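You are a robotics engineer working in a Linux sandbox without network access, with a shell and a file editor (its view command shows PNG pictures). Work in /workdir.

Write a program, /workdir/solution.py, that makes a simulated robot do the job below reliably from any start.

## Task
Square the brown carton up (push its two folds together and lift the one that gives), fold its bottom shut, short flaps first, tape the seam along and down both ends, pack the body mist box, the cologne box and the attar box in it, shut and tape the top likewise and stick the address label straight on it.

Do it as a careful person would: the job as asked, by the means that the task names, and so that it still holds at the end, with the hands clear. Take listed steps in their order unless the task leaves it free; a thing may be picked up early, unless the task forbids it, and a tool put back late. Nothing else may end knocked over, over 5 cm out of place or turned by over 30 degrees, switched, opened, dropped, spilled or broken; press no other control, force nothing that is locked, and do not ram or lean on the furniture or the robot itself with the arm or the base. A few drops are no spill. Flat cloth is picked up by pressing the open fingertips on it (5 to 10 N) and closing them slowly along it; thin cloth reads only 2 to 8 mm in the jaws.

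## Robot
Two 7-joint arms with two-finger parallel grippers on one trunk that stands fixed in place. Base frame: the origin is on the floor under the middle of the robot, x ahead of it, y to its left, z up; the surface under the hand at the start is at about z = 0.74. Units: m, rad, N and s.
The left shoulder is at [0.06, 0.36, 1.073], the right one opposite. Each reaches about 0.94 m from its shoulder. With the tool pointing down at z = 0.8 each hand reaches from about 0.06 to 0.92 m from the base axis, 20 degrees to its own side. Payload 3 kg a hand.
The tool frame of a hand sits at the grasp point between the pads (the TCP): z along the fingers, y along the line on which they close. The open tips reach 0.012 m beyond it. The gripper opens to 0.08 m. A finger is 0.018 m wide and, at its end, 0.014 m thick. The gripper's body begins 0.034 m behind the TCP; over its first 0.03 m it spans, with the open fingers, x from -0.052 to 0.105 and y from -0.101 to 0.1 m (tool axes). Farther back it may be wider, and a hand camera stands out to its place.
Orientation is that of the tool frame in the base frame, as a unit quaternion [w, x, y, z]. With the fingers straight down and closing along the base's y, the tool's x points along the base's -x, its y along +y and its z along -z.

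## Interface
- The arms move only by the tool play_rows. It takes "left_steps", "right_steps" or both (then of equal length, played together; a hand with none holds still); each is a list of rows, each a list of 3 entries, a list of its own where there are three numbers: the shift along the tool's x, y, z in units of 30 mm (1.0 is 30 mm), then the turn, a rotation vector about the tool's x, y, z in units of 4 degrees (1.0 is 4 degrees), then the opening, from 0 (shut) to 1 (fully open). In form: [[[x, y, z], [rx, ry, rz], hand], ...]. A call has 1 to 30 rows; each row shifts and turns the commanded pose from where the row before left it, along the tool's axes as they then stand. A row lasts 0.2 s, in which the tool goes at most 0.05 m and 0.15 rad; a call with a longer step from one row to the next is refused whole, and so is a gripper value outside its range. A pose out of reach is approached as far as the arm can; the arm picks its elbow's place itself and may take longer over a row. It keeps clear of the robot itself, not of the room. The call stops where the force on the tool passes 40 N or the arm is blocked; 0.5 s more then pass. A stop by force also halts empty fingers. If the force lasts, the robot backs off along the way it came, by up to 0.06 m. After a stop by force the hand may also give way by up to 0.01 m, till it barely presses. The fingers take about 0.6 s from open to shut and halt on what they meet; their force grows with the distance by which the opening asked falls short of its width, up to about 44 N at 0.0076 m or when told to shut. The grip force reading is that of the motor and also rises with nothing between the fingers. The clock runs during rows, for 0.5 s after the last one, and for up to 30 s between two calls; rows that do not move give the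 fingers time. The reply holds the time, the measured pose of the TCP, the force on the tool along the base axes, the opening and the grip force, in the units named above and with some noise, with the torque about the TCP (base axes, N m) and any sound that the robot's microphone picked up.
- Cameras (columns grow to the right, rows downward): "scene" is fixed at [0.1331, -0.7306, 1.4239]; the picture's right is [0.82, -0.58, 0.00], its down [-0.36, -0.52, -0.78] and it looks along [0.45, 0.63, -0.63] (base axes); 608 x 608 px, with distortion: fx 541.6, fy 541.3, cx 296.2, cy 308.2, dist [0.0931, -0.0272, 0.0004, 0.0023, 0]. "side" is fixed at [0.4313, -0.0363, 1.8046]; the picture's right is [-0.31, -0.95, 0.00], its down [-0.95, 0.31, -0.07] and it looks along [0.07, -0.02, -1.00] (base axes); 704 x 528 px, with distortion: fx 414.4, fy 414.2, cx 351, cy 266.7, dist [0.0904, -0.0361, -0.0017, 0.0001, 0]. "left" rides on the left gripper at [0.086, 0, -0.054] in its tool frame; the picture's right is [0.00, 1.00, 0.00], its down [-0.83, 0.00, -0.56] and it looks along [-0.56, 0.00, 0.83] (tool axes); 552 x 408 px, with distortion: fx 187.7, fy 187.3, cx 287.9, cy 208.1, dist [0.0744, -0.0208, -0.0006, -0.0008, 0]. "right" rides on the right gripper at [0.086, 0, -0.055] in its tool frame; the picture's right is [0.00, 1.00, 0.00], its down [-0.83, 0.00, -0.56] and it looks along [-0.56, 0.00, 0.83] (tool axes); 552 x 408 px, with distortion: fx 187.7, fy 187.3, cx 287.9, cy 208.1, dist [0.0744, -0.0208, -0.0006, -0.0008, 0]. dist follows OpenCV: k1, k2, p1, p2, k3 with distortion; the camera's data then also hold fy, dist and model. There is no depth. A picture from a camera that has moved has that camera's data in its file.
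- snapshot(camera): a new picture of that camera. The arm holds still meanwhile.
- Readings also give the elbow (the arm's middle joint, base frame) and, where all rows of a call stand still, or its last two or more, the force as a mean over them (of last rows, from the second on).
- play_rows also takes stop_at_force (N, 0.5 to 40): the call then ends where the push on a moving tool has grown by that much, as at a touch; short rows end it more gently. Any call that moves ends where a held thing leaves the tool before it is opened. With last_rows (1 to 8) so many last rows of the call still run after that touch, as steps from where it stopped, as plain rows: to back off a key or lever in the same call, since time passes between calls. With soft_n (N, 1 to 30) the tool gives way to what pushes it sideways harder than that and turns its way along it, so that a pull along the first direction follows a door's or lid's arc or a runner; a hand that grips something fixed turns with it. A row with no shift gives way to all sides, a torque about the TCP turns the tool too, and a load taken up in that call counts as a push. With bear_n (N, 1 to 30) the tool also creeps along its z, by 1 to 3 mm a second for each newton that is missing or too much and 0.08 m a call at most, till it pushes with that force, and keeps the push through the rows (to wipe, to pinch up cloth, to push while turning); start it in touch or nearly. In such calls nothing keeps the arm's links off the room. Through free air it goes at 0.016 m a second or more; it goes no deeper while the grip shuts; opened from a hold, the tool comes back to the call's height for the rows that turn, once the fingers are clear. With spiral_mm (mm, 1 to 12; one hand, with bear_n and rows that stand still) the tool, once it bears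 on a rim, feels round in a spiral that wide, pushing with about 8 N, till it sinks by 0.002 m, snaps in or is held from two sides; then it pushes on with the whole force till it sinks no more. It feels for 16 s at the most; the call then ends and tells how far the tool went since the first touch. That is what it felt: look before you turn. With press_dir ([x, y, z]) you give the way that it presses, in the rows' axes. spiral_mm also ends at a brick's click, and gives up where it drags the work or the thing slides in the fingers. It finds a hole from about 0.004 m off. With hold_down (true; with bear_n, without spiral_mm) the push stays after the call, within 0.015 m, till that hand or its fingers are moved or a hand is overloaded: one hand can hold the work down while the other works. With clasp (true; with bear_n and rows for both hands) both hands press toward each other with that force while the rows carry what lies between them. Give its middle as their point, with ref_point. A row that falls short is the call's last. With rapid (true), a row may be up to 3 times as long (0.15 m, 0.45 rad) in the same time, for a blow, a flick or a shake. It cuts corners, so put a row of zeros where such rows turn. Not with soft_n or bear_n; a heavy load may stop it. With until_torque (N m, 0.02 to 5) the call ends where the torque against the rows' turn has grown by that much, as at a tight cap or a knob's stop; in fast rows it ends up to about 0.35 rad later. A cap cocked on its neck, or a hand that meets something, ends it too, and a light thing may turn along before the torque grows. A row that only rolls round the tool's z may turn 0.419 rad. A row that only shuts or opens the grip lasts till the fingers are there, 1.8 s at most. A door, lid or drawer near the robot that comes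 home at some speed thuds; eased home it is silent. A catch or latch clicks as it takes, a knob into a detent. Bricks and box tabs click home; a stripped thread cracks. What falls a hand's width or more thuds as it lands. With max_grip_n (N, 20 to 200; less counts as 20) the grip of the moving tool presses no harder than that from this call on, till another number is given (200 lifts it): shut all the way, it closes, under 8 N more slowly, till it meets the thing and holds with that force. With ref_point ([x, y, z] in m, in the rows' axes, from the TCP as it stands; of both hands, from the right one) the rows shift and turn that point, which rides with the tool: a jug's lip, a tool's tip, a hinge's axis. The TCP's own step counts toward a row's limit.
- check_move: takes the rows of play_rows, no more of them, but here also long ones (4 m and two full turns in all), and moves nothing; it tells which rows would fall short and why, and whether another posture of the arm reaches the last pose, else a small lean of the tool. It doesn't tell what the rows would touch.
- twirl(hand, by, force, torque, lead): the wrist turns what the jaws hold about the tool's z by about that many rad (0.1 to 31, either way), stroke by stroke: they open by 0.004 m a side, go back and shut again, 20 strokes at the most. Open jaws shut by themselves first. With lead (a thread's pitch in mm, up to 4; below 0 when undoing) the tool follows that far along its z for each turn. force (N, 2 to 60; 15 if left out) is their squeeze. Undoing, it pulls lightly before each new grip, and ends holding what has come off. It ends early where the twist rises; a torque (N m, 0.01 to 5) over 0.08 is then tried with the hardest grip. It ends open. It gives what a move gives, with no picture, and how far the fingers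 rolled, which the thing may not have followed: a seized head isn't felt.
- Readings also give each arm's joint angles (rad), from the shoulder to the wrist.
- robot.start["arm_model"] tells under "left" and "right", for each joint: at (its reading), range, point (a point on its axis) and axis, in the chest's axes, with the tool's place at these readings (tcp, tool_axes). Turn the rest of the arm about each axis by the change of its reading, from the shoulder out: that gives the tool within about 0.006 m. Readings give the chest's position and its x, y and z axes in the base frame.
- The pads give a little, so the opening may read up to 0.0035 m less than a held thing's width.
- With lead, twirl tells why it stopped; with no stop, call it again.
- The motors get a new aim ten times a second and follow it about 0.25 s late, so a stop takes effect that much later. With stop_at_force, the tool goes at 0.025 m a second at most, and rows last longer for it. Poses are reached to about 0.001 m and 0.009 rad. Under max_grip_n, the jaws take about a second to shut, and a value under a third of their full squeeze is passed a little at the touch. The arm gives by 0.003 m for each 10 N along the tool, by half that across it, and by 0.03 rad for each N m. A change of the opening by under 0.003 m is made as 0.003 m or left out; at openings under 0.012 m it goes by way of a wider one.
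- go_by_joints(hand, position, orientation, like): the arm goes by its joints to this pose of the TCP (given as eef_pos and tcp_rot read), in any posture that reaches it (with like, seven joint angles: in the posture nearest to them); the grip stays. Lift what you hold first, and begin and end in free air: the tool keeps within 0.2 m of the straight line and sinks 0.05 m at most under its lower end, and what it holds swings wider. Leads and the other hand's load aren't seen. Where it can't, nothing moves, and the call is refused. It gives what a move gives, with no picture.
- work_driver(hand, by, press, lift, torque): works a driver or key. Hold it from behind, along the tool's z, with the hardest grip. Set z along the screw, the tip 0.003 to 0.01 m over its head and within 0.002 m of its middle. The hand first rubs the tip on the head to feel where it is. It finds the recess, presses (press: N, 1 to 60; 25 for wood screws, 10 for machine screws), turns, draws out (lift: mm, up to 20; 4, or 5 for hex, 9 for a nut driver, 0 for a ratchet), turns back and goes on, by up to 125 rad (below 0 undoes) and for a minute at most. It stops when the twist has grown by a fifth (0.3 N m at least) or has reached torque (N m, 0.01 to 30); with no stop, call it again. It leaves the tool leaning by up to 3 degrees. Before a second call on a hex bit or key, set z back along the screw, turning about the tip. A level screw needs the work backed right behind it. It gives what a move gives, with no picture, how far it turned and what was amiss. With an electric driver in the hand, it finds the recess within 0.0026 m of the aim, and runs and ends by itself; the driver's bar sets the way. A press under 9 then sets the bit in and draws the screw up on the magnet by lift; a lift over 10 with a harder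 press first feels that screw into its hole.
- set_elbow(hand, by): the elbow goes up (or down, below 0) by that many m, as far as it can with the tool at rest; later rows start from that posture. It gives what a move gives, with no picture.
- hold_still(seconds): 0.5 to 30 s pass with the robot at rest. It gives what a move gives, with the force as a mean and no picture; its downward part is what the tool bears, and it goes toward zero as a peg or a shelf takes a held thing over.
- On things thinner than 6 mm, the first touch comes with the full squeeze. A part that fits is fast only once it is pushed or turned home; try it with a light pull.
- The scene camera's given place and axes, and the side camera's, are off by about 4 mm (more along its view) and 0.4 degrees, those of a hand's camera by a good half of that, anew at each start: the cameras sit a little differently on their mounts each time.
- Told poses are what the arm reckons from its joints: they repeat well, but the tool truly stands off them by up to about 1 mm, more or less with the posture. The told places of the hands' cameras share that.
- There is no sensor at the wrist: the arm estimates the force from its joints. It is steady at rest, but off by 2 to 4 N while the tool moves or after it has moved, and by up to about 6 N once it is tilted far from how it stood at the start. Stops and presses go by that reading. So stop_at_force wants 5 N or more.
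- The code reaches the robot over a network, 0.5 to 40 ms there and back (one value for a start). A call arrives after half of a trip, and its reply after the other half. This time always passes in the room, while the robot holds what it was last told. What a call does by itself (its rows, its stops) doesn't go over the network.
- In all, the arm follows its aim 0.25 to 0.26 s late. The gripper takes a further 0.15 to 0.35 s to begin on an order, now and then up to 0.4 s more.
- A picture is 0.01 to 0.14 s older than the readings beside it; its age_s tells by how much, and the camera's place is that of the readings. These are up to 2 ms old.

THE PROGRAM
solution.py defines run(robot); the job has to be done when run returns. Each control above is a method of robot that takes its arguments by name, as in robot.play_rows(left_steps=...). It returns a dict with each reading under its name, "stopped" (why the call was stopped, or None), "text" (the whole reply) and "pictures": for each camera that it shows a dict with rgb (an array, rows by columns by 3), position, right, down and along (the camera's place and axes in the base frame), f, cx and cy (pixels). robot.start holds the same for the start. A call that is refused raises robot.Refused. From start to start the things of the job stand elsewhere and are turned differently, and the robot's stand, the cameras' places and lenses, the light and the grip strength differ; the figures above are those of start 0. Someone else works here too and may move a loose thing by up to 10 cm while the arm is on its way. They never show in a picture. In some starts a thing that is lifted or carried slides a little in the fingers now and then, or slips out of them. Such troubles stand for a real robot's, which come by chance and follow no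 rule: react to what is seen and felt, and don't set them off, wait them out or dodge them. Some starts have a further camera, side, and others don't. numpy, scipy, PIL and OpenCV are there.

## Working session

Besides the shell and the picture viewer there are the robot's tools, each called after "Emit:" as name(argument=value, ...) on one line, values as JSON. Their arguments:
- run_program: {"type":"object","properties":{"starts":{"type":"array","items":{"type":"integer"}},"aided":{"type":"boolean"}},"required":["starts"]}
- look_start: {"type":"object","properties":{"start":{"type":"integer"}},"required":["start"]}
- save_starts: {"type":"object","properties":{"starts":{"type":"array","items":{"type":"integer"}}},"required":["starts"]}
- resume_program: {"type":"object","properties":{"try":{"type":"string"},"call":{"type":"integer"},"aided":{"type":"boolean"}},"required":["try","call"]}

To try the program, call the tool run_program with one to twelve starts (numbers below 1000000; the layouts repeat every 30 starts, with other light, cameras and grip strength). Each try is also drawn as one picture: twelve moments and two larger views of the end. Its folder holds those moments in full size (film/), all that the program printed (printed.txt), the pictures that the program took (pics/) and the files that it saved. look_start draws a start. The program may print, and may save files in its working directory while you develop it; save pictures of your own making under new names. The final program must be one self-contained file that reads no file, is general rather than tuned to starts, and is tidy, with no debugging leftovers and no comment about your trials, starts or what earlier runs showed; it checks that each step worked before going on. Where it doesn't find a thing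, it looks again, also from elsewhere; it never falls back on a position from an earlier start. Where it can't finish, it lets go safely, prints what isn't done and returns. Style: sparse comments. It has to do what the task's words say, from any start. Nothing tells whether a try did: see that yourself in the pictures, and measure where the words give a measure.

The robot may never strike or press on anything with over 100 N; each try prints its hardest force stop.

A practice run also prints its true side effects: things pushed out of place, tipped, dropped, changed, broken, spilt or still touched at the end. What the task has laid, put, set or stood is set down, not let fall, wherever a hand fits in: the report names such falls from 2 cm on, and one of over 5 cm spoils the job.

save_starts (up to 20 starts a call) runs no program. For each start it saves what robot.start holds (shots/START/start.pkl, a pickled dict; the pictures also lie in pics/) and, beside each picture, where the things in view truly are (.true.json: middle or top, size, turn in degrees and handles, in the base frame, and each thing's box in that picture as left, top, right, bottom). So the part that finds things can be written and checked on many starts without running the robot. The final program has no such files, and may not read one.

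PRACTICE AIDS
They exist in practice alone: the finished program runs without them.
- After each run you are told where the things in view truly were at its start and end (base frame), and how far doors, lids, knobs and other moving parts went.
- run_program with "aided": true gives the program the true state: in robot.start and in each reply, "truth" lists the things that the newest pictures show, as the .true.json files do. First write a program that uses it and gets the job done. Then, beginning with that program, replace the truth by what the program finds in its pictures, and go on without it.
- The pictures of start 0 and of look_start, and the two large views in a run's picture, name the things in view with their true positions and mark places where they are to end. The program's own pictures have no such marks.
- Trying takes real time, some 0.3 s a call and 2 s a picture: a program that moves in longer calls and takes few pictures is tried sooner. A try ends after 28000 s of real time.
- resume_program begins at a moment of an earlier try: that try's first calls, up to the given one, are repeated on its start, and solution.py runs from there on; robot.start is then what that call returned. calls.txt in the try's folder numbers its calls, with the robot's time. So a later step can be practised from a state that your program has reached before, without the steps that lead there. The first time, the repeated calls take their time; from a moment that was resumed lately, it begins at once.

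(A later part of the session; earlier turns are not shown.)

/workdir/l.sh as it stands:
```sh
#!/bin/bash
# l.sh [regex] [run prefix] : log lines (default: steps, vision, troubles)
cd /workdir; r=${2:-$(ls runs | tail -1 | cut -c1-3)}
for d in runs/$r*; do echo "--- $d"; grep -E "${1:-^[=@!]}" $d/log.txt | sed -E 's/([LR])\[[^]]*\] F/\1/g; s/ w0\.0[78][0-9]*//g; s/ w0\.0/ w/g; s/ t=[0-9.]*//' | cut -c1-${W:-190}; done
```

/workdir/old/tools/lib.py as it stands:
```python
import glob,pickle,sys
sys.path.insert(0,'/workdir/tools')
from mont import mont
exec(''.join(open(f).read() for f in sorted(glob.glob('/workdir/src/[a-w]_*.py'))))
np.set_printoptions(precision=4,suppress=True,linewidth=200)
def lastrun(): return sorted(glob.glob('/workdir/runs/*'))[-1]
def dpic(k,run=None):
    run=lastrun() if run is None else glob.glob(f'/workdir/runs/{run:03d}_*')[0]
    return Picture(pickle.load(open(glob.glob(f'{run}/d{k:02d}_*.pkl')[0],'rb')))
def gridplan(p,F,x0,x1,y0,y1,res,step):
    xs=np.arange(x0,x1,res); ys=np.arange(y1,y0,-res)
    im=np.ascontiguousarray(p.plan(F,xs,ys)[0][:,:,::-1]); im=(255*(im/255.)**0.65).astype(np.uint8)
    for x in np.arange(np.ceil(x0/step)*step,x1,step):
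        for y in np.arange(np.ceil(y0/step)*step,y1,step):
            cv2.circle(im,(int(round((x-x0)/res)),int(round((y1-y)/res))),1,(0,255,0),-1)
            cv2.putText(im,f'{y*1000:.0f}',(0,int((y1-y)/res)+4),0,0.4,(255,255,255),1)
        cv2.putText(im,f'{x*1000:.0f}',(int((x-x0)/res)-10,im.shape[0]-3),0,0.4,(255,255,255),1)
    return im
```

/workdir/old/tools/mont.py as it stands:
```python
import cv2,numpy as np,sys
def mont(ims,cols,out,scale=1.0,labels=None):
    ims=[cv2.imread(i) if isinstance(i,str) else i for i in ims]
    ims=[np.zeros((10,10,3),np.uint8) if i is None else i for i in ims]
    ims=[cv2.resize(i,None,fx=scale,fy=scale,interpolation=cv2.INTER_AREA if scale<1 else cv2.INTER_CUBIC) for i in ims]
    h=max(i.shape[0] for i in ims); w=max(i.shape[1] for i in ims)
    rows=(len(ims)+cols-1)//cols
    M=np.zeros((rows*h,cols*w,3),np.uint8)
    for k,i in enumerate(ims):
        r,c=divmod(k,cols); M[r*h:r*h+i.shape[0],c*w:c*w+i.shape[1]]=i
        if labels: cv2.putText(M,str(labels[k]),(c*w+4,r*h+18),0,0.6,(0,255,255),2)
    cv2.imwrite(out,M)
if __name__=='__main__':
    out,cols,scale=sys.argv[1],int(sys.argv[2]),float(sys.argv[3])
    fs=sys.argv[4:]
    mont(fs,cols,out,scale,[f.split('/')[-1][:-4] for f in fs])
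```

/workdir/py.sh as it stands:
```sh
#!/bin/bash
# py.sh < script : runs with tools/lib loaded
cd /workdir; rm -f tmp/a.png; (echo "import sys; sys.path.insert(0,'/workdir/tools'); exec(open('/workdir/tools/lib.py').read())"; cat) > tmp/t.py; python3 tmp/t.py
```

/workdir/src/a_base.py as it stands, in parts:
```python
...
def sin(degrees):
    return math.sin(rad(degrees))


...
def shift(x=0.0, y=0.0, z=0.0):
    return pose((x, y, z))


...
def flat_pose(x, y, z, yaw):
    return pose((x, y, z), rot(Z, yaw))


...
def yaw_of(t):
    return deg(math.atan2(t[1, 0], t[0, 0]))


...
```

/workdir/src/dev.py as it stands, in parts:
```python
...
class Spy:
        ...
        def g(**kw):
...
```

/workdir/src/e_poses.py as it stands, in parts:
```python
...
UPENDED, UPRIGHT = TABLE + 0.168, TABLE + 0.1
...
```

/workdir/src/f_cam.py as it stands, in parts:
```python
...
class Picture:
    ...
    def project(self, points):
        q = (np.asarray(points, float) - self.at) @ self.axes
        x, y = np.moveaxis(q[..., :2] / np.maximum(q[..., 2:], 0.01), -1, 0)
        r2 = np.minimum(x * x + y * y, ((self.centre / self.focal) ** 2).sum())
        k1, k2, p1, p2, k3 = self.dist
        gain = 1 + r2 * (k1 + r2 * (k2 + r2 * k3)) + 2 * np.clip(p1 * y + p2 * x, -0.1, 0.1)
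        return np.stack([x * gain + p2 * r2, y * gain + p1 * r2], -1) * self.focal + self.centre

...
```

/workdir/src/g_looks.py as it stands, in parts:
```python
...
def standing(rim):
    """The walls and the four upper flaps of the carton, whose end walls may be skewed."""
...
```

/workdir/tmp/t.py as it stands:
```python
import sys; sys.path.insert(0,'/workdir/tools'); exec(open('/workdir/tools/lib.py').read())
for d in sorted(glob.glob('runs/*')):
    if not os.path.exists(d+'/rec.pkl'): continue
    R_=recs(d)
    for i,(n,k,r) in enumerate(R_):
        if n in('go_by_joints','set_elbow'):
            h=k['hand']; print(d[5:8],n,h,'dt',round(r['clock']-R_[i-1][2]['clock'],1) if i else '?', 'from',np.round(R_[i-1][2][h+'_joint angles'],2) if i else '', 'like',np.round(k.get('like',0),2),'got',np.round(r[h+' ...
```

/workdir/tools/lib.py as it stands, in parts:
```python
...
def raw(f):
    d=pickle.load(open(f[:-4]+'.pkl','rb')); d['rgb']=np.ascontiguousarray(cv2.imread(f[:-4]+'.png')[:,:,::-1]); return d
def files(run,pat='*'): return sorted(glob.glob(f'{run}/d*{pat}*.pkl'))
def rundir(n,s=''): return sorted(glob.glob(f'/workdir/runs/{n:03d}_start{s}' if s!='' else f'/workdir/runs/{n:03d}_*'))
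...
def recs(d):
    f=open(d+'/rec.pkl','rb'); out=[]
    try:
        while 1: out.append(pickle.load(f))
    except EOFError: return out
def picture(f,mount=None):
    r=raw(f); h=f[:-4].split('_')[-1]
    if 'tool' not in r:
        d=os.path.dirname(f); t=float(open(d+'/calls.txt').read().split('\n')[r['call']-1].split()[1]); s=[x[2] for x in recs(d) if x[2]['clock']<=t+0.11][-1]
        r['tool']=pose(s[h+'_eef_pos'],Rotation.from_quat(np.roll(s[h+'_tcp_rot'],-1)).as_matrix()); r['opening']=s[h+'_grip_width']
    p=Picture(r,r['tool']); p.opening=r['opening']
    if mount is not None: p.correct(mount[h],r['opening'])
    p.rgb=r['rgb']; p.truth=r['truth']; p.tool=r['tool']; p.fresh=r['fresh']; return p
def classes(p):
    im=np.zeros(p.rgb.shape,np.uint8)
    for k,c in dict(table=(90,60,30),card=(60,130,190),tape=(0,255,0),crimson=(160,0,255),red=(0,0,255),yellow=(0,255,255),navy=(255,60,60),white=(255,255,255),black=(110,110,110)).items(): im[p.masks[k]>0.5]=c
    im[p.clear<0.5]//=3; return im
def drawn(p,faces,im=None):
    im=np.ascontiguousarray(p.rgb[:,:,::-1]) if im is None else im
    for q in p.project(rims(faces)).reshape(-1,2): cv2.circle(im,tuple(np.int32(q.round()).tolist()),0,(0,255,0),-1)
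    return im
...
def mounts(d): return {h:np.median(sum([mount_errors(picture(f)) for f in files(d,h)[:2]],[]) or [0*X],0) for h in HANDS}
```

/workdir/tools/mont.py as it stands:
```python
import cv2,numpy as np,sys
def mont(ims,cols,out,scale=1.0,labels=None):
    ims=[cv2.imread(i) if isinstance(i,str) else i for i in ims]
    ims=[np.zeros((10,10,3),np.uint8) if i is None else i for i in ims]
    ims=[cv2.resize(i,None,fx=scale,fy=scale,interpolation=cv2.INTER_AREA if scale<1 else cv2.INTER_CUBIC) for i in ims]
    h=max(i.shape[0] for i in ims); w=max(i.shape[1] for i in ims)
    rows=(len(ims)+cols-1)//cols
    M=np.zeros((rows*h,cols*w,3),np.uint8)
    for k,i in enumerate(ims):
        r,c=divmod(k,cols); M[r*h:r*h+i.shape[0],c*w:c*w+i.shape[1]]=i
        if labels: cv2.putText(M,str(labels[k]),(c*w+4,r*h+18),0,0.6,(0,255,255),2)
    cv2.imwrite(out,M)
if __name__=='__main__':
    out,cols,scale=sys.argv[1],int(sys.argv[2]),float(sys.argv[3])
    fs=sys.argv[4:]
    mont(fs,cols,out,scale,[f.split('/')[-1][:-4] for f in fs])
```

```bash
cd /workdir && W=220 ./l.sh 'roll.tape|touch' 037_start13 | head -20; W=220 ./l.sh 'roll.tape|touch' 037_start8 | head -20; ls old runs/037_start0 | head -80; grep -n "def roll_on" -A28 old/*.py | head -80
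```

```text
--- runs/037_start13
#141 touch.tape R[-1,0,-6] w221 | gun=[585,-520,1147]y-2t0
#142 touch.tape R[-3,0,-4] w221 | gun=[654,109,1104]y-146t90
#143 touch.tape R[-2,1,-3] w221 | gun=[653,109,966]y-147t90
#144 touch.tape R[-3,1,-4] w221 | gun=[642,102,965]y-147t90
#145 touch.tape R[-2,1,-4] w221 
#146 touch.tape R[-1,3,-4] w221 | gun=[634,96,966]y-147t90
#147 touch.tape R[2,5,-4] w221 
#148 roll.tape R[2,4,-4] w221 | gun=[632,94,967]y-147t90
#149 roll.tape R[1,4,-6] w223 heard: rip | gun=[630,94,991]y-147t90
#150 roll.tape R[2,4,-6] w223 heard: rip | gun=[630,93,1008]y-147t90
#151 roll.tape R[2,5,-4] w223 | gun=[629,93,1016]y-147t90
#152 roll.tape R[1,3,-3] w223 heard: rip | gun=[629,93,1026]y-146t90
#153 roll.tape R[1,3,-1] w223 
#154 roll.tape R[8,8,5] w225 | carton=[409,30,861]y-147t90 gun=[624,90,1029]y-146t90
#155 roll.tape R[5,6,-4] w244 heard: rip | gun=[616,84,1025]y-146t90
#156 roll.tape R[4,4,-4] w244 | gun=[616,84,1022]y-146t90
#157 roll.tape R[2,4,-4] w244 
#158 roll.tape R[2,4,-2] w244 | gun=[617,84,1018]y-146t90
#159 roll.tape R[5,7,-3] w265 heard: rip | gun=[605,77,1017]y-148t90
--- runs/037_start8
#128 touch.tape R[-1,1,-4] w219 | gun=[555,-506,1149]y10t0
#129 touch.tape R[-3,-1,0] w219 | gun=[714,19,1105]y-154t90
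#130 touch.tape R[-4,0,-1] w219 | gun=[713,19,966]y-154t90
#131 touch.tape R[-3,-1,-2] w219 | gun=[701,13,966]y-154t90
#132 touch.tape R[-3,-1,-2] w219 
#133 touch.tape R[2,3,-1] w221 | gun=[694,10,968]y-155t90
#134 roll.tape R[2,3,0] w223 | gun=[692,9,968]y-155t90
#135 roll.tape R[2,3,-2] w223 heard: rip | gun=[692,8,992]y-154t90
#136 roll.tape R[2,2,-2] w223 heard: rip | gun=[692,8,1009]y-155t90
#137 roll.tape R[2,3,-2] w223 | gun=[691,8,1017]y-155t90
#138 roll.tape R[0,2,1] w223 heard: rip | gun=[691,8,1027]y-155t90
#139 roll.tape R[8,6,10] w224 | gun=[685,6,1032]y-154t90
#140 roll.tape R[11,8,16] w231 | carton=[464,-28,861]y-155t90 gun=[676,2,1037]y-153t90
#141 roll.tape R[13,9,25] w255 | gun=[662,-4,1047]y-150t89
#144 roll.tape R[-4,-1,-1] w219 | gun=[611,-30,1049]y-152t89
#145 roll.tape R[-4,0,-1] w219 | gun=[611,-30,1046]y-152t89
#146 roll.tape R[-4,-1,0] w219 | gun=[611,-30,1044]y-152t89
#147 roll.tape R[-4,-1,-1] w219 | gun=[611,-30,1042]y-152t89
#148 roll.tape R[-3,-1,-1] w219 | carton=[384,-64,861]y-152t90 gun=[572,-49,1053]y-144t89
old:
src
tools

runs/037_start0:
calls.txt
d001_survey.look_left.pkl
d001_survey.look_left.png
d002_survey.look_right.pkl
d002_survey.look_right.png
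d003_survey.look_left.pkl
d003_survey.look_left.png
d004_survey.look_right.pkl
d004_survey.look_right.png
d005_survey.look_left.pkl
d005_survey.look_left.png
d006_survey.look_right.pkl
d006_survey.look_right.png
d007_after0_scene.pkl
d007_after0_scene.png
d008_hover.look_at_flat_left.pkl
d008_hover.look_at_flat_left.png
d009_hover.look_at_flat_right.pkl
d009_hover.look_at_flat_right.png
d010_hover.take_box_left.pkl
d010_hover.take_box_left.png
d011_hover.take_box_left.pkl
d011_hover.take_box_left.png
d012_hover.take_box_left.pkl
d012_hover.take_box_left.png
d013_hover.look_at_flat_left.pkl
d013_hover.look_at_flat_left.png
d014_hover.look_at_flat_right.pkl
d014_hover.look_at_flat_right.png
d015_after1_scene.pkl
d015_after1_scene.png
d016_measure_carton.fold_short_left.pkl
d016_measure_carton.fold_short_left.png
d017_measure_carton.fold_short_right.pkl
d017_measure_carton.fold_short_right.png
d018_after2_scene.pkl
d018_after2_scene.png
d019_measure_carton.settle_left.pkl
d019_measure_carton.settle_left.png
d020_measure_carton.settle_right.pkl
d020_measure_carton.settle_right.png
d021_measure_carton.settle_left.pkl
d021_measure_carton.settle_left.png
d022_measure_carton.settle_right.pkl
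d022_measure_carton.settle_right.png
d023_measure_carton.settle_left.pkl
d023_measure_carton.settle_left.png
d024_measure_carton.settle_right.pkl
d024_measure_carton.settle_right.png
d025_measure_carton.shut_right.pkl
d025_measure_carton.shut_right.png
d026_measure_carton.shut_right.pkl
d026_measure_carton.shut_right.png
d027_hover.tape_right.pkl
d027_hover.tape_right.png
d028_fail_scene.pkl
d028_fail_scene.png
film
film.png
log.txt
pics
printed.txt
rec.pkl
solution.py
state00.z
state01.z
state02.z
state03.zgrep: old/*.py: No such file or directory
```

```bash
cd /workdir && cat tools/lib.py | head -80; tail -25 runs/025*/log.txt | cut -c1-220
```

```text
import glob,pickle,sys,time,os
sys.path.insert(0,'/workdir/tools')
from mont import mont
exec(''.join(open(f).read() for f in sorted(glob.glob('/workdir/src/[a-w]_*.py'))))
np.set_printoptions(precision=4,suppress=True,linewidth=200)
def lastrun(): return sorted(glob.glob('/workdir/runs/*'))[-1]
def raw(f):
    d=pickle.load(open(f[:-4]+'.pkl','rb')); d['rgb']=np.ascontiguousarray(cv2.imread(f[:-4]+'.png')[:,:,::-1]); return d
def files(run,pat='*'): return sorted(glob.glob(f'{run}/d*{pat}*.pkl'))
def rundir(n,s=''): return sorted(glob.glob(f'/workdir/runs/{n:03d}_start{s}' if s!='' else f'/workdir/runs/{n:03d}_*'))
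def tpose(t): return flat_pose(*t.get('centre',t.get('top')),t['yaw'])
SURV=sorted([d for n in (34,35,36) for d in rundir(n)],key=lambda d:int(d.split('start')[1]))
def gridplan(p,F,x0,x1,y0,y1,res,step):
    xs=np.arange(x0,x1,res); ys=np.arange(y1,y0,-res)
    im=np.ascontiguousarray(p.plan(F,xs,ys)[0][:,:,::-1]); im=(255*(im/255.)**0.65).astype(np.uint8)
    for x in np.arange(np.ceil(x0/step)*step,x1,step):
        for y in np.arange(np.ceil(y0/step)*step,y1,step):
            cv2.circle(im,(int(round((x-x0)/res)),int(round((y1-y)/res))),1,(0,255,0),-1)
            cv2.putText(im,f'{y*1000:.0f}',(0,int((y1-y)/res)+4),0,0.4,(255,255,255),1)
        cv2.putText(im,f'{x*1000:.0f}',(int((x-x0)/res)-10,im.shape[0]-3),0,0.4,(255,255,255),1)
    return im
def recs(d):
    f=open(d+'/rec.pkl','rb'); out=[]
    try:
        while 1: out.append(pickle.load(f))
    except EOFError: return out
def picture(f,mount=None):
    r=raw(f); h=f[:-4].split('_')[-1]
    if 'tool' not in r:
        d=os.path.dirname(f); t=float(open(d+'/calls.txt').read().split('\n')[r['call']-1].split()[1]); s=[x[2] for x in recs(d) if x[2]['clock']<=t+0.11][-1]
        r['tool']=pose(s[h+'_eef_pos'],Rotation.from_quat(np.roll(s[h+'_tcp_rot'],-1)).as_matrix()); r['opening']=s[h+'_grip_width']
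    p=Picture(r,r['tool']); p.opening=r['opening']
    if mount is not None: p.correct(mount[h],r['opening'])
    p.rgb=r['rgb']; p.truth=r['truth']; p.tool=r['tool']; p.fresh=r['fresh']; return p
def classes(p):
    im=np.zeros(p.rgb.shape,np.uint8)
    for k,c in dict(table=(90,60,30),card=(60,130,190),tape=(0,255,0),crimson=(160,0,255),red=(0,0,255),yellow=(0,255,255),navy=(255,60,60),white=(255,255,255),black=(110,110,110)).items(): im[p.masks[k]>0.5]=c
    im[p.clear<0.5]//=3; return im
def drawn(p,faces,im=None):
    im=np.ascontiguousarray(p.rgb[:,:,::-1]) if im is None else im
    for q in p.project(rims(faces)).reshape(-1,2): cv2.circle(im,tuple(np.int32(q.round()).tolist()),0,(0,255,0),-1)
    return im
def tr(T,n):
    k={'flat carton':'brown carton','tape gun':'red tape gun','label':'address label','leaflet':'carton leaflet'}.get(n,n)
    if k not in T: return None
    F=tpose(T[k])
    if n=='flat carton': F=F@shift(0.07)
    return vec(F[0,3],F[1,3],yaw_of(F)+(90 if 'box' in n else 0))
def err(v,t,n): e=v-t; return vec(e[0]*1000,e[1]*1000,wrap(e[2],180 if 'box' in n else 360))
def camerr(p,v):
    C=pose(p.at,p.axes); return C@inv(pose(v[:3],Rotation.from_rotvec(np.radians(v[3:6])).as_matrix()))@inv(C)
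def mounts(d): return {h:np.median(sum([mount_errors(picture(f)) for f in files(d,h)[:2]],[]) or [0*X],0) for h in HANDS}
#16 t=183.7 L[0.3651,-0.0666,0.9392] F[-1.2,-0.3,8.4] w0.0451 | bb=80 fb=73 lb=89 rb=89 carton=[0.338,-0.005,0.861]y-127t90
#17 t=185.1 L[0.3653,-0.0668,0.9322] F[0.9,-0.1,9.9] w0.0451 | bb=86 fb=83 rb=90
#18 t=186.2 L[0.3655,-0.067,0.9292] F[-0.4,0.2,10.5] w0.0449 | bb=89 fb=88 lb=90 carton=[0.337,-0.005,0.861]y-127t90
#19 t=187.3 L[0.3656,-0.0672,0.9273] F[-2.5,1.1,14.7] w0.0446 | bb=90 fb=90
#20 t=188.4 L[0.3661,-0.0675,0.9271] F[-1.8,1.7,19.9] w0.0446 | carton=[0.338,-0.005,0.861]y-127t90
#21 t=192.3 R[0.6034,-0.0422,1.1464] F[-0.3,0.7,-4.8] w0.0221 | gun=[0.614,-0.028,1.109]y117t90
#22 t=193.6 R[0.5839,0.0955,1.0815] F[2.4,1.1,-3.6] w0.0221 | gun=[0.588,0.102,1.041]y-130t90
#23 t=195.5 R[0.5337,0.144,1.0155] F[1.4,1.6,-3.6] w0.0221 | gun=[0.533,0.145,0.974]y-129t90
   l q [-0.89 -0.36  1.91  2.38  0.18  0.55  1.02] wrist [ 0.26 -0.01  1.12] elbow [0.04 0.21 1.36] low 0.305 err 5.8mm 0.1deg
   r q [0.3  0.95 0.31 1.21 1.14 1.8  1.44] wrist [ 0.65 -0.04  1.06] elbow [ 0.34 -0.25  1.19] low 0.196 err 1.1mm 0.3deg
pic 2 pre 
#26 t=197.2 R[0.526,0.1347,1.0154] F[1.1,1.4,-2.5] w0.0221 | gun=[0.525,0.135,0.974]y-129t90
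#27 t=198.3 R[0.5247,0.1328,1.0152] F[1.8,1.9,-3.1] w0.0221 | gun=[0.524,0.134,0.974]y-129t90
#28 t=199.4 R[0.5225,0.1306,1.0148] F[0.9,2.2,-4.1] w0.0221 | gun=[0.522,0.131,0.974]y-129t90
#29 t=200.5 R[0.5217,0.1287,1.0154] F[3.2,5.6,-4.8] w0.0221 heard: rip | gun=[0.521,0.13,0.974]y-129t90
#30 t=201.6 R[0.5202,0.1271,1.0162] F[4.8,8.0,-3.4] w0.0221 | gun=[0.52,0.128,0.975]y-129t90
#31 t=202.8 R[0.5187,0.1247,1.0161] F[5.4,9.7,-3.0] w0.0221 | gun=[0.519,0.127,0.975]y-129t90
#32 t=204.5 R[0.5186,0.1243,1.0359] F[4.0,6.7,-2.3] w0.0221 heard: rip | gun=[0.519,0.126,0.995]y-129t90
#33 t=206.2 R[0.5181,0.1242,1.0555] F[3.8,7.5,-3.9] w0.0223 heard: rip | gun=[0.519,0.126,1.014]y-129t90
#34 t=207.5 R[0.5178,0.1241,1.0658] F[5.0,7.7,-1.8] w0.0223 | gun=[0.519,0.126,1.025]y-129t90
pic 4 wall 
#37 t=208.9 R[0.5171,0.1228,1.0693] F[1.6,5.0,-1.7] w0.0221 heard: rip | gun=[0.517,0.124,1.028]y-129t90
#38 t=210.7 R[0.5085,0.1127,1.0714] F[-0.7,1.9,1.5] w0.0221 | carton=[0.337,-0.006,0.861]y-127t90 gun=[0.507,0.112,1.03]y-129t90
#39 t=212.6 R[0.4965,0.0969,1.0712] F[0.8,2.9,3.5] w0.0221 heard: rip | gun=[0.495,0.097,1.03]y-129t90
pic 6 top 
```

```bash
cd /workdir && ls old/src; d=$(ls -d runs/025*); tail -32 $d/solution.py; d=$(ls -d runs/027*); grep -n "def roll_on" -B22 -A45 $d/solution.py | cut -c1-200; cut -c1-200 $d/log.txt | head -30
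```

```text
a_base.py
b_arms.py
c_cam.py
d_kin.py
dev.py
x0.py
x1.py
x_erect.py
x_label.py
x_pack.py
x_steps.py
ROLLER=vec(0.1415,-0.0505,0.029); GRASP=pose((-0.04,-0.0175,0.029),down(0))
DRY=None
def gunpose(c,s,ga):
    s=np.asarray(s,float); return pose(c,axes(np.cross(Z,s),s*cos(ga)+Z*sin(ga)))@pose(-ROLLER)@GRASP
def arms(robot):
    a=Arms(robot)
    for h in (L,R):
        if robot.start[h+'_finger_force']>30: a.opening[h]=0.0
    return a
def onedge(K,out,al,tilt,back=0,H=0.1715):
    out=np.asarray(out,float); n=out*cos(al)+Z*sin(al); d=-out*sin(al)+Z*cos(al)
    e=out*0.070+Z*H+d*0.0705+n*0.0035+back*(out*cos(15)+Z*sin(15))
    return K@pose(e,axes(-Z*cos(tilt)-out*sin(tilt),out))@shift(0,0,-0.012)
def run(robot):
    robot=Spy(robot); a=arms(robot); K=Ktrue(robot); post(a)
    if DRY: DRY.gun=inv(GRASP); del DRY.boxes['gun']
    must(a.move([shift(z=0.04)@a.aim[L],shift(z=0.04)@onedge(K,-Y,0,40,0.02),onedge(K,-Y,0,40,0.012)])); post(a,L)
    for al in (0,30,45,60,75,88): must(a.move(onedge(K,-Y,al,40-al*0.2),speed=0.03,rest=2))
    a.last=robot.hold_still(seconds=3)
    must(a.move([onedge(K,-Y,al,25) for al in (70,55,40)],speed=0.06,rest=2))
    must(a.move(shift(z=0.04)@a.aim[L])); K=Ktrue(robot)
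    hold=lambda w,u=0.03: K@pose((u,0,0.175+0.012+w),axes(-Z,X-Y))@turn(Y,-15,(0,0,0.012))
    must(a.travel(hold(0.08),grip={L:0.045})); must(a.move(hold(0.01),speed=0.05,rest=2))
    for w in (0.003,0,-0.003,-0.005): must(a.move(hold(w),speed=0.03,rest=2))
    g=lambda u,w,ga: gunpose(apply(K,(u,0,0.175+w)),K[:3,0],ga)
    must(a.travel(None,g(-0.1,0.05,-90)@shift(z=-0.17))); must(a.move(None,g(-0.15,0.0,-75)@shift(z=-0.07))); must(a.move(None,g(-0.13,-0.05,-65),speed=0.1,rest=2)); post(a)
    robot.pic('pre','scene','left')
    for u in (-0.118,-0.115,-0.112,-0.109,-0.106,-0.103): must(a.move(None,g(u,-0.05,-65),speed=0.02,rest=2))
    for w in (-0.03,-0.01,0): must(a.move(None,g(-0.103,w,-65),speed=0.03,rest=2))
    robot.pic('wall','scene','left')
    for u,w in ((-0.102,0.004),(-0.09,0.006),(-0.07,0.006)): must(a.move(None,g(u,w,-65),speed=0.02,rest=2))
    robot.pic('top','scene','left')
408-def side(K,out,dist,z,tilt,along=0):
409-    out=np.asarray(out,float)
410-    return K@pose(out*dist+Z*z+X*along,axes(-Z*cos(tilt)-out*sin(tilt),out))@shift(0.009,0,-0.012)
411-def Gtrue(robot):
412-    g=robot.truth['red tape gun']; return flat_pose(*g['centre'][:2],0.74,g['yaw'])
413-def onflap(K,out,al,rho,tilt,lift=0,along=0,H=0.1715):
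414-    out=np.asarray(out,float); n=out*cos(al)+Z*sin(al); d=-out*sin(al)+Z*cos(al)
415-    e=out*0.070+Z*H+d*rho+n*(0.0035+lift+0.009*abs(cos(al+tilt)))+X*along
416-    return K@pose(e,axes(-Z*cos(tilt)-out*sin(tilt),out))@shift(0,0,-0.012)
417-ROLLER=vec(0.1363,-0.0485,0.029); GRASP=pose((-0.04,-0.0175,0.029),down(0))
418-DRY=None
419-def gunpose(c,s,ga):
420-    s=np.asarray(s,float); return pose(c,axes(np.cross(Z,s),s*cos(ga)+Z*sin(ga)))@pose(-ROLLER)@GRASP
421-def arms(robot):
422-    a=Arms(robot)
423-    for h in (L,R):
424-        if robot.start[h+'_finger_force']>30: a.opening[h]=0.0
425-    return a
426-def onedge(K,out,al,tilt,back=0,H=0.1715):
427-    out=np.asarray(out,float); n=out*cos(al)+Z*sin(al); d=-out*sin(al)+Z*cos(al)
428-    e=out*0.070+Z*H+d*0.0705+n*0.0035+back*(out*cos(15)+Z*sin(15))
429-    return K@pose(e,axes(-Z*cos(tilt)-out*sin(tilt),out))@shift(0,0,-0.012)
430:def roll_on(K,H,u,w,na,ga,F,v=0):
431-    # surface point (u,w), inward normal angle na, gun angle ga, force F (negative: gap in mm)
432-    lever=0.179*sin(ga+10-na); d=0.014-(F*(0.00022+0.03*lever**2) if F>0 else F*0.001)
433-    return gunpose(apply(K,(u-d*cos(na),v,H+w-d*sin(na))),K[:3,0],ga)
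434-def run(robot):
435-    robot=Spy(robot); a=arms(robot); K=flat_pose(0.394,-0.049,0.74,-127.5); post(a)
436-    if DRY: DRY.gun=inv(GRASP); del DRY.boxes['gun']; Ktrue(robot)
437-    g=lambda *p,v=-0.005: roll_on(K,0.175,*p,v=v)
438-    must(a.move(None,g(-0.072,0,-90,-65,12,v=-0.009),speed=0.02,rest=2))
439-    must(a.move(shift(z=0.04)@a.aim[L],speed=0.05,rest=2))
440-    B=lambda d: onflap(K,-Y,90,0.025,30,d,-0.02)
441-    must(a.travel(K@shift(0,-0.02,0)@inv(K)@B(0.05),grip={L:0.08}))
442-    for u,ga in ((-0.04,-80),(-0.01,-100),(0.03,-120),(0.07,-142)): must(a.move(None,g(u,0,-90,ga,10),speed=0.05,spin=0.3,rest=2))
443-    robot.pic('b','left','scene')
444-    for d in (0.003,-0.005): must(a.move(B(d),speed=0.04,rest=2))
445-    for u,w,na in ((0.102,0,-90),(0.102,0,-135),(0.102,0,-180),(0.102,-0.03,-180),(0.102,-0.055,-180)): must(a.move(None,g(u,w,na,-142,7),speed=0.03,rest=2))
446-    robot.pic('c','scene'); post(a)
447-    for ga in (-135,-130,-125,-120): must(a.move(None,g(0.102,-0.055,-180,ga,5),speed=0.03,spin=0.1,rest=2))
448-    for f in (-3,-10,-40): must(a.move(None,g(0.102,-0.055,-180,-120,f),speed=0.03,rest=2))
449-    must(a.move(B(0.08),speed=0.04,rest=2))
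450-    robot.pic('d','scene','left','side')
   l q [-0.89 -0.36  1.91  2.38  0.18  0.55  1.02] wrist [ 0.26 -0.01  1.12] elbow [0.04 0.2  1.36] low 0.306 err 0.0mm 0.0deg
   r q [0.24 0.67 0.29 1.53 1.18 1.83 1.41] wrist [ 0.62 -0.09  1.12] elbow [ 0.3  -0.27  1.27] low 0.259 err 0.0mm 0.0deg
#1 t=213.9 R[0.4931,0.0949,1.0712] F[1.4,2.8,8.4] w0.0221 heard: rip | gun=[0.492,0.094,1.03]y-129t91
#2 t=215.6 L[0.3649,-0.0658,0.9617] F[-0.6,-0.1,-0.4] w0.0451 | gun=[0.492,0.094,1.029]y-129t91
#3 t=217.3 L[0.3491,0.0125,0.9742] F[0.4,0.8,-0.6] w0.0799 | gun=[0.492,0.094,1.029]y-129t90
#4 t=219.9 R[0.4515,0.0343,1.0941] F[-1.0,4.0,9.2] w0.0221 heard: rip | gun=[0.457,0.042,1.054]y-130t90
#5 t=222.8 R[0.3956,-0.0379,1.1067] F[2.0,2.0,17.5] w0.0221 heard: rip | carton=[0.338,-0.006,0.861]y-127t90 gun=[0.41,-0.018,1.074]y55t91 ft=1
#6 t=225.9 R[0.3348,-0.1178,1.0905] F[2.5,2.2,11.0] w0.0223 heard: rip | carton=[0.338,-0.007,0.861]y-127t90 gun=[0.356,-0.089,1.07]y54t90
#7 t=229.0 R[0.275,-0.1967,1.0494] F[1.5,3.1,5.4] w0.0226 heard: rip, rip | carton=[0.338,-0.006,0.861]y-127t90 gun=[0.299,-0.164,1.044]y53t90 ft=2
pic 2 b 
#10 t=231.4 L[0.3655,-0.0003,0.9287] F[-0.6,4.3,6.2] w0.0799 | carton=[0.338,-0.007,0.861]y-127t90 ft=1
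#11 t=232.4 L[0.3701,-0.004,0.9285] F[-0.8,1.4,3.8] w0.0799 stopped in row 3 (left hand): the force on the tool passed its limit at 44 N (the readings are from after the  | carton=[0.338,-0.006,0.861]
```

```bash
cd /workdir && ./py.sh <<'E'
for d in rundir(37):
    print(d, max(x[2]['right_finger_force'] for x in recs(d)))
    for f in files(d,'measure_carton*right'):
        r=raw(f); T=r['truth']
        print(os.path.basename(f)[:30], {k:(T[k].get('now') if 'now' in T[k] else (T[k].get('centre',T[k].get('top')),T[k]['yaw'])) for k in T if 'wall' in k or k in('inside','brown carton')}, [k for k in r['fresh'] if 'wall' in k or k=='inside'])
print(T['right wall'], T['inside'], T['brown carton'])
E
```

```text
/workdir/runs/037_start0 44.6
d017_measure_carton.fold_short {'brown carton': ([0.411, 0.064, 0.861], -144.0), 'inside': ([0.453, 0.006, 0.906], -144.0), 'back wall': 82.6, 'right wall': 97.4, 'left wall': 97.4} ['inside', 'left wall', 'back wall', 'right wall']
d020_measure_carton.settle_rig {'brown carton': ([0.431, 0.116, 0.861], -110.0), 'inside': ([0.498, 0.092, 0.906], -110.0), 'back wall': 90.9, 'right wall': 89.1, 'left wall': 89.1} ['inside', 'left wall', 'back wall', 'right wall']
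d022_measure_carton.settle_rig {'brown carton': ([0.431, 0.116, 0.861], -110.0), 'inside': ([0.498, 0.092, 0.906], -110.0), 'back wall': 90.9, 'right wall': 89.1, 'left wall': 89.1} ['inside', 'left wall', 'back wall', 'right wall']
d024_measure_carton.settle_rig {'brown carton': ([0.396, 0.067, 0.861], -144.0), 'inside': ([0.438, 0.009, 0.906], -144.0), 'back wall': 90.1, 'right wall': 89.9, 'left wall': 89.9} ['inside', 'left wall', 'back wall', 'right wall']
d025_measure_carton.shut_right {'brown carton': ([0.405, 0.059, 0.861], -147.0), 'inside': ([0.443, -0.001, 0.906], -147.0), 'back wall': 87.4, 'right wall': 92.6, 'left wall': 92.6} ['inside', 'left wall', 'back wall', 'right wall']
d026_measure_carton.shut_right {'brown carton': ([0.405, 0.059, 0.861], -147.0), 'inside': ([0.444, -0.001, 0.906], -147.0), 'back wall': 87.4, 'right wall': 92.6, 'left wall': 92.6} ['inside', 'left wall', 'back wall', 'right wall']
/workdir/runs/037_start13 38.7
d015_measure_carton.fold_short {'brown carton': ([0.407, 0.056, 0.861], -136.0), 'inside': ([0.457, 0.004, 0.906], -136.0), 'back wall': 82.6, 'right wall': 97.4, 'left wall': 97.4} ['back wall', 'inside', 'left wall', 'right wall']
d018_measure_carton.settle_rig {'brown carton': ([0.403, 0.055, 0.861], -134.0), 'inside': ([0.455, 0.005, 0.906], -134.0), 'back wall': 91.6, 'right wall': 88.4, 'left wall': 88.4} ['back wall', 'inside', 'left wall', 'right wall']
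d020_measure_carton.settle_rig {'brown carton': ([0.404, 0.041, 0.861], -144.0), 'inside': ([0.446, -0.017, 0.906], -144.0), 'back wall': 92.2, 'right wall': 87.8, 'left wall': 87.8} ['back wall', 'inside', 'left wall', 'right wall']
d021_measure_carton.shut_right {'brown carton': ([0.41, 0.031, 0.861], -147.0), 'inside': ([0.449, -0.029, 0.906], -147.0), 'back wall': 88.1, 'right wall': 91.9, 'left wall': 91.9} ['back wall', 'inside', 'left wall', 'right wall']
d022_measure_carton.shut_right {'brown carton': ([0.41, 0.031, 0.861], -147.0), 'inside': ([0.449, -0.029, 0.906], -147.0), 'back wall': 88.1, 'right wall': 91.9, 'left wall': 91.9} ['back wall', 'inside', 'left wall', 'right wall']
d023_measure_carton.shut_right {'brown carton': ([0.41, 0.031, 0.861], -147.0), 'inside': ([0.449, -0.029, 0.906], -147.0), 'back wall': 88.1, 'right wall': 91.9, 'left wall': 91.9} ['back wall', 'inside', 'left wall', 'right wall']
/workdir/runs/037_start8 38.3
d015_measure_carton.fold_short {'brown carton': ([0.496, -0.025, 0.861], -145.0), 'inside': ([0.538, -0.084, 0.906], -145.0), 'back wall': 82.1, 'right wall': 97.9, 'left wall': 97.9} ['inside', 'left wall', 'back wall', 'right wall']
d018_measure_carton.settle_rig {'brown carton': ([0.487, -0.029, 0.861], -141.0), 'inside': ([0.532, -0.085, 0.906], -141.0), 'back wall': 92.5, 'right wall': 87.5, 'left wall': 87.5} ['inside', 'left wall', 'back wall', 'right wall']
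d020_measure_carton.settle_rig {'brown carton': ([0.463, -0.014, 0.861], -152.0), 'inside': ([0.496, -0.077, 0.906], -152.0), 'back wall': 92.8, 'right wall': 87.2, 'left wall': 87.2} ['inside', 'left wall', 'back wall', 'right wall']
d021_measure_carton.shut_right {'brown carton': ([0.466, -0.026, 0.861], -154.0), 'inside': ([0.497, -0.091, 0.906], -154.0), 'back wall': 87.5, 'right wall': 92.5, 'left wall': 92.5} ['back wall', 'inside', 'left wall', 'right wall']
d022_measure_carton.shut_right {'brown carton': ([0.466, -0.026, 0.861], -154.0), 'inside': ([0.497, -0.091, 0.906], -154.0), 'back wall': 87.5, 'right wall': 92.5, 'left wall': 92.5} ['back wall', 'inside', 'left wall', 'right wall']
{'name': 'brown carton right wall', 'centre': [0.408, -0.134, 0.861], 'moves': 'turns', 'axis': [0.0, 0.0, 1.0], 'pivot': [0.377, -0.071, 0.861], 'now': 92.5, 'shut_open': [90.0, 0.0]} {'name': 'brown carton inside', 'top': [0.497, -0.091, 0.906], 'size': [0.188, 0.128], 'yaw': -154.0} {'name': 'brown carton', 'centre': [0.466, -0.026, 0.861], 'size': [0.2, 0.101, 0.004], 'yaw': -154.0, 'tilt': 90, 'foot_top_z': [0.811, 0.912]}
```

```bash
cd /workdir && cat >> tools/lib.py <<'E'
def ktrue(T):
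    t=T['inside']; up=T['brown carton']['centre'][2]<0.83; sk=(T['right wall']['now']-90)*(-1 if up else 1); K=flat_pose(*t['top'][:2],UPRIGHT if up else UPENDED,t['yaw'])@shift(-0.07*sin(sk)*(-1 if up else 1))
    e='top' if up else 'bottom'; g=lambda n:[v['now'] for k,v in T.items() if k.startswith(n) and e in k][0]
    return K,sk,[g('left'),g('right'),*((g('back'),g('front')) if up else (g('front'),g('back')))]
E
./py.sh <<'E'
ims=[]
for d in rundir(37)[:1]:
    m=mounts(d); print(m)
    for f in files(d,'measure_carton')[6:]:
        p=picture(f,m); K,sk,fl=ktrue(p.truth); print([k for k in p.truth],fl)
        faces=standing(K[2,3])(*K[:2,3],yaw_of(K),sk,*fl)
        q=p.project(faces).reshape(-1,2); c=np.int32((q.min(0)+q.max(0))/2); sl=(slice(max(0,c[1]-110),max(0,c[1]-110)+220),slice(c[0]-130,c[0]+130))
        ims.append(np.vstack([cv2.resize(im[sl],None,fx=1.9,fy=1.9,interpolation=cv2.INTER_NEAREST) for im in (drawn(p,faces),drawn(p,faces,classes(p)))]))
cv2.imwrite('tmp/a.png',np.hstack(ims))
E
```

```text
{'left': array([0.0011, 0.0003, 0.0027]), 'right': array([-0.0021, -0.0009,  0.0042])}
['brown carton', 'body mist box', 'inside', 'cologne box', 'attar box', 'address label', 'back top flap', 'right top flap', 'back wall', 'right wall', 'back bottom flap', 'front top flap', 'right bottom flap', 'label feeder', 'left top flap', 'red tape gun', 'front bottom flap', 'left bottom flap', 'left wall', 'carton leaflet'] [96.4, 89.8, 0.2, -0.4]
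['brown carton', 'body mist box', 'inside', 'cologne box', 'attar box', 'address label', 'back top flap', 'right top flap', 'back wall', 'right wall', 'back bottom flap', 'front top flap', 'right bottom flap', 'label feeder', 'left top flap', 'red tape gun', 'front bottom flap', 'left bottom flap', 'left wall', 'carton leaflet'] [96.4, 89.8, 0.2, -0.4]
['brown carton', 'body mist box', 'inside', 'cologne box', 'attar box', 'address label', 'back top flap', 'right top flap', 'back wall', 'right wall', 'back bottom flap', 'front top flap', 'right bottom flap', 'label feeder', 'left top flap', 'red tape gun', 'front bottom flap', 'left bottom flap', 'left wall', 'carton leaflet'] [96.3, 91.3, 90.4, 90.5]
['brown carton', 'body mist box', 'inside', 'cologne box', 'attar box', 'address label', 'back top flap', 'right top flap', 'back wall', 'right wall', 'back bottom flap', 'front top flap', 'right bottom flap', 'label feeder', 'left top flap', 'red tape gun', 'front bottom flap', 'left bottom flap', 'left wall', 'carton leaflet'] [96.3, 91.3, 90.4, 90.5]
```

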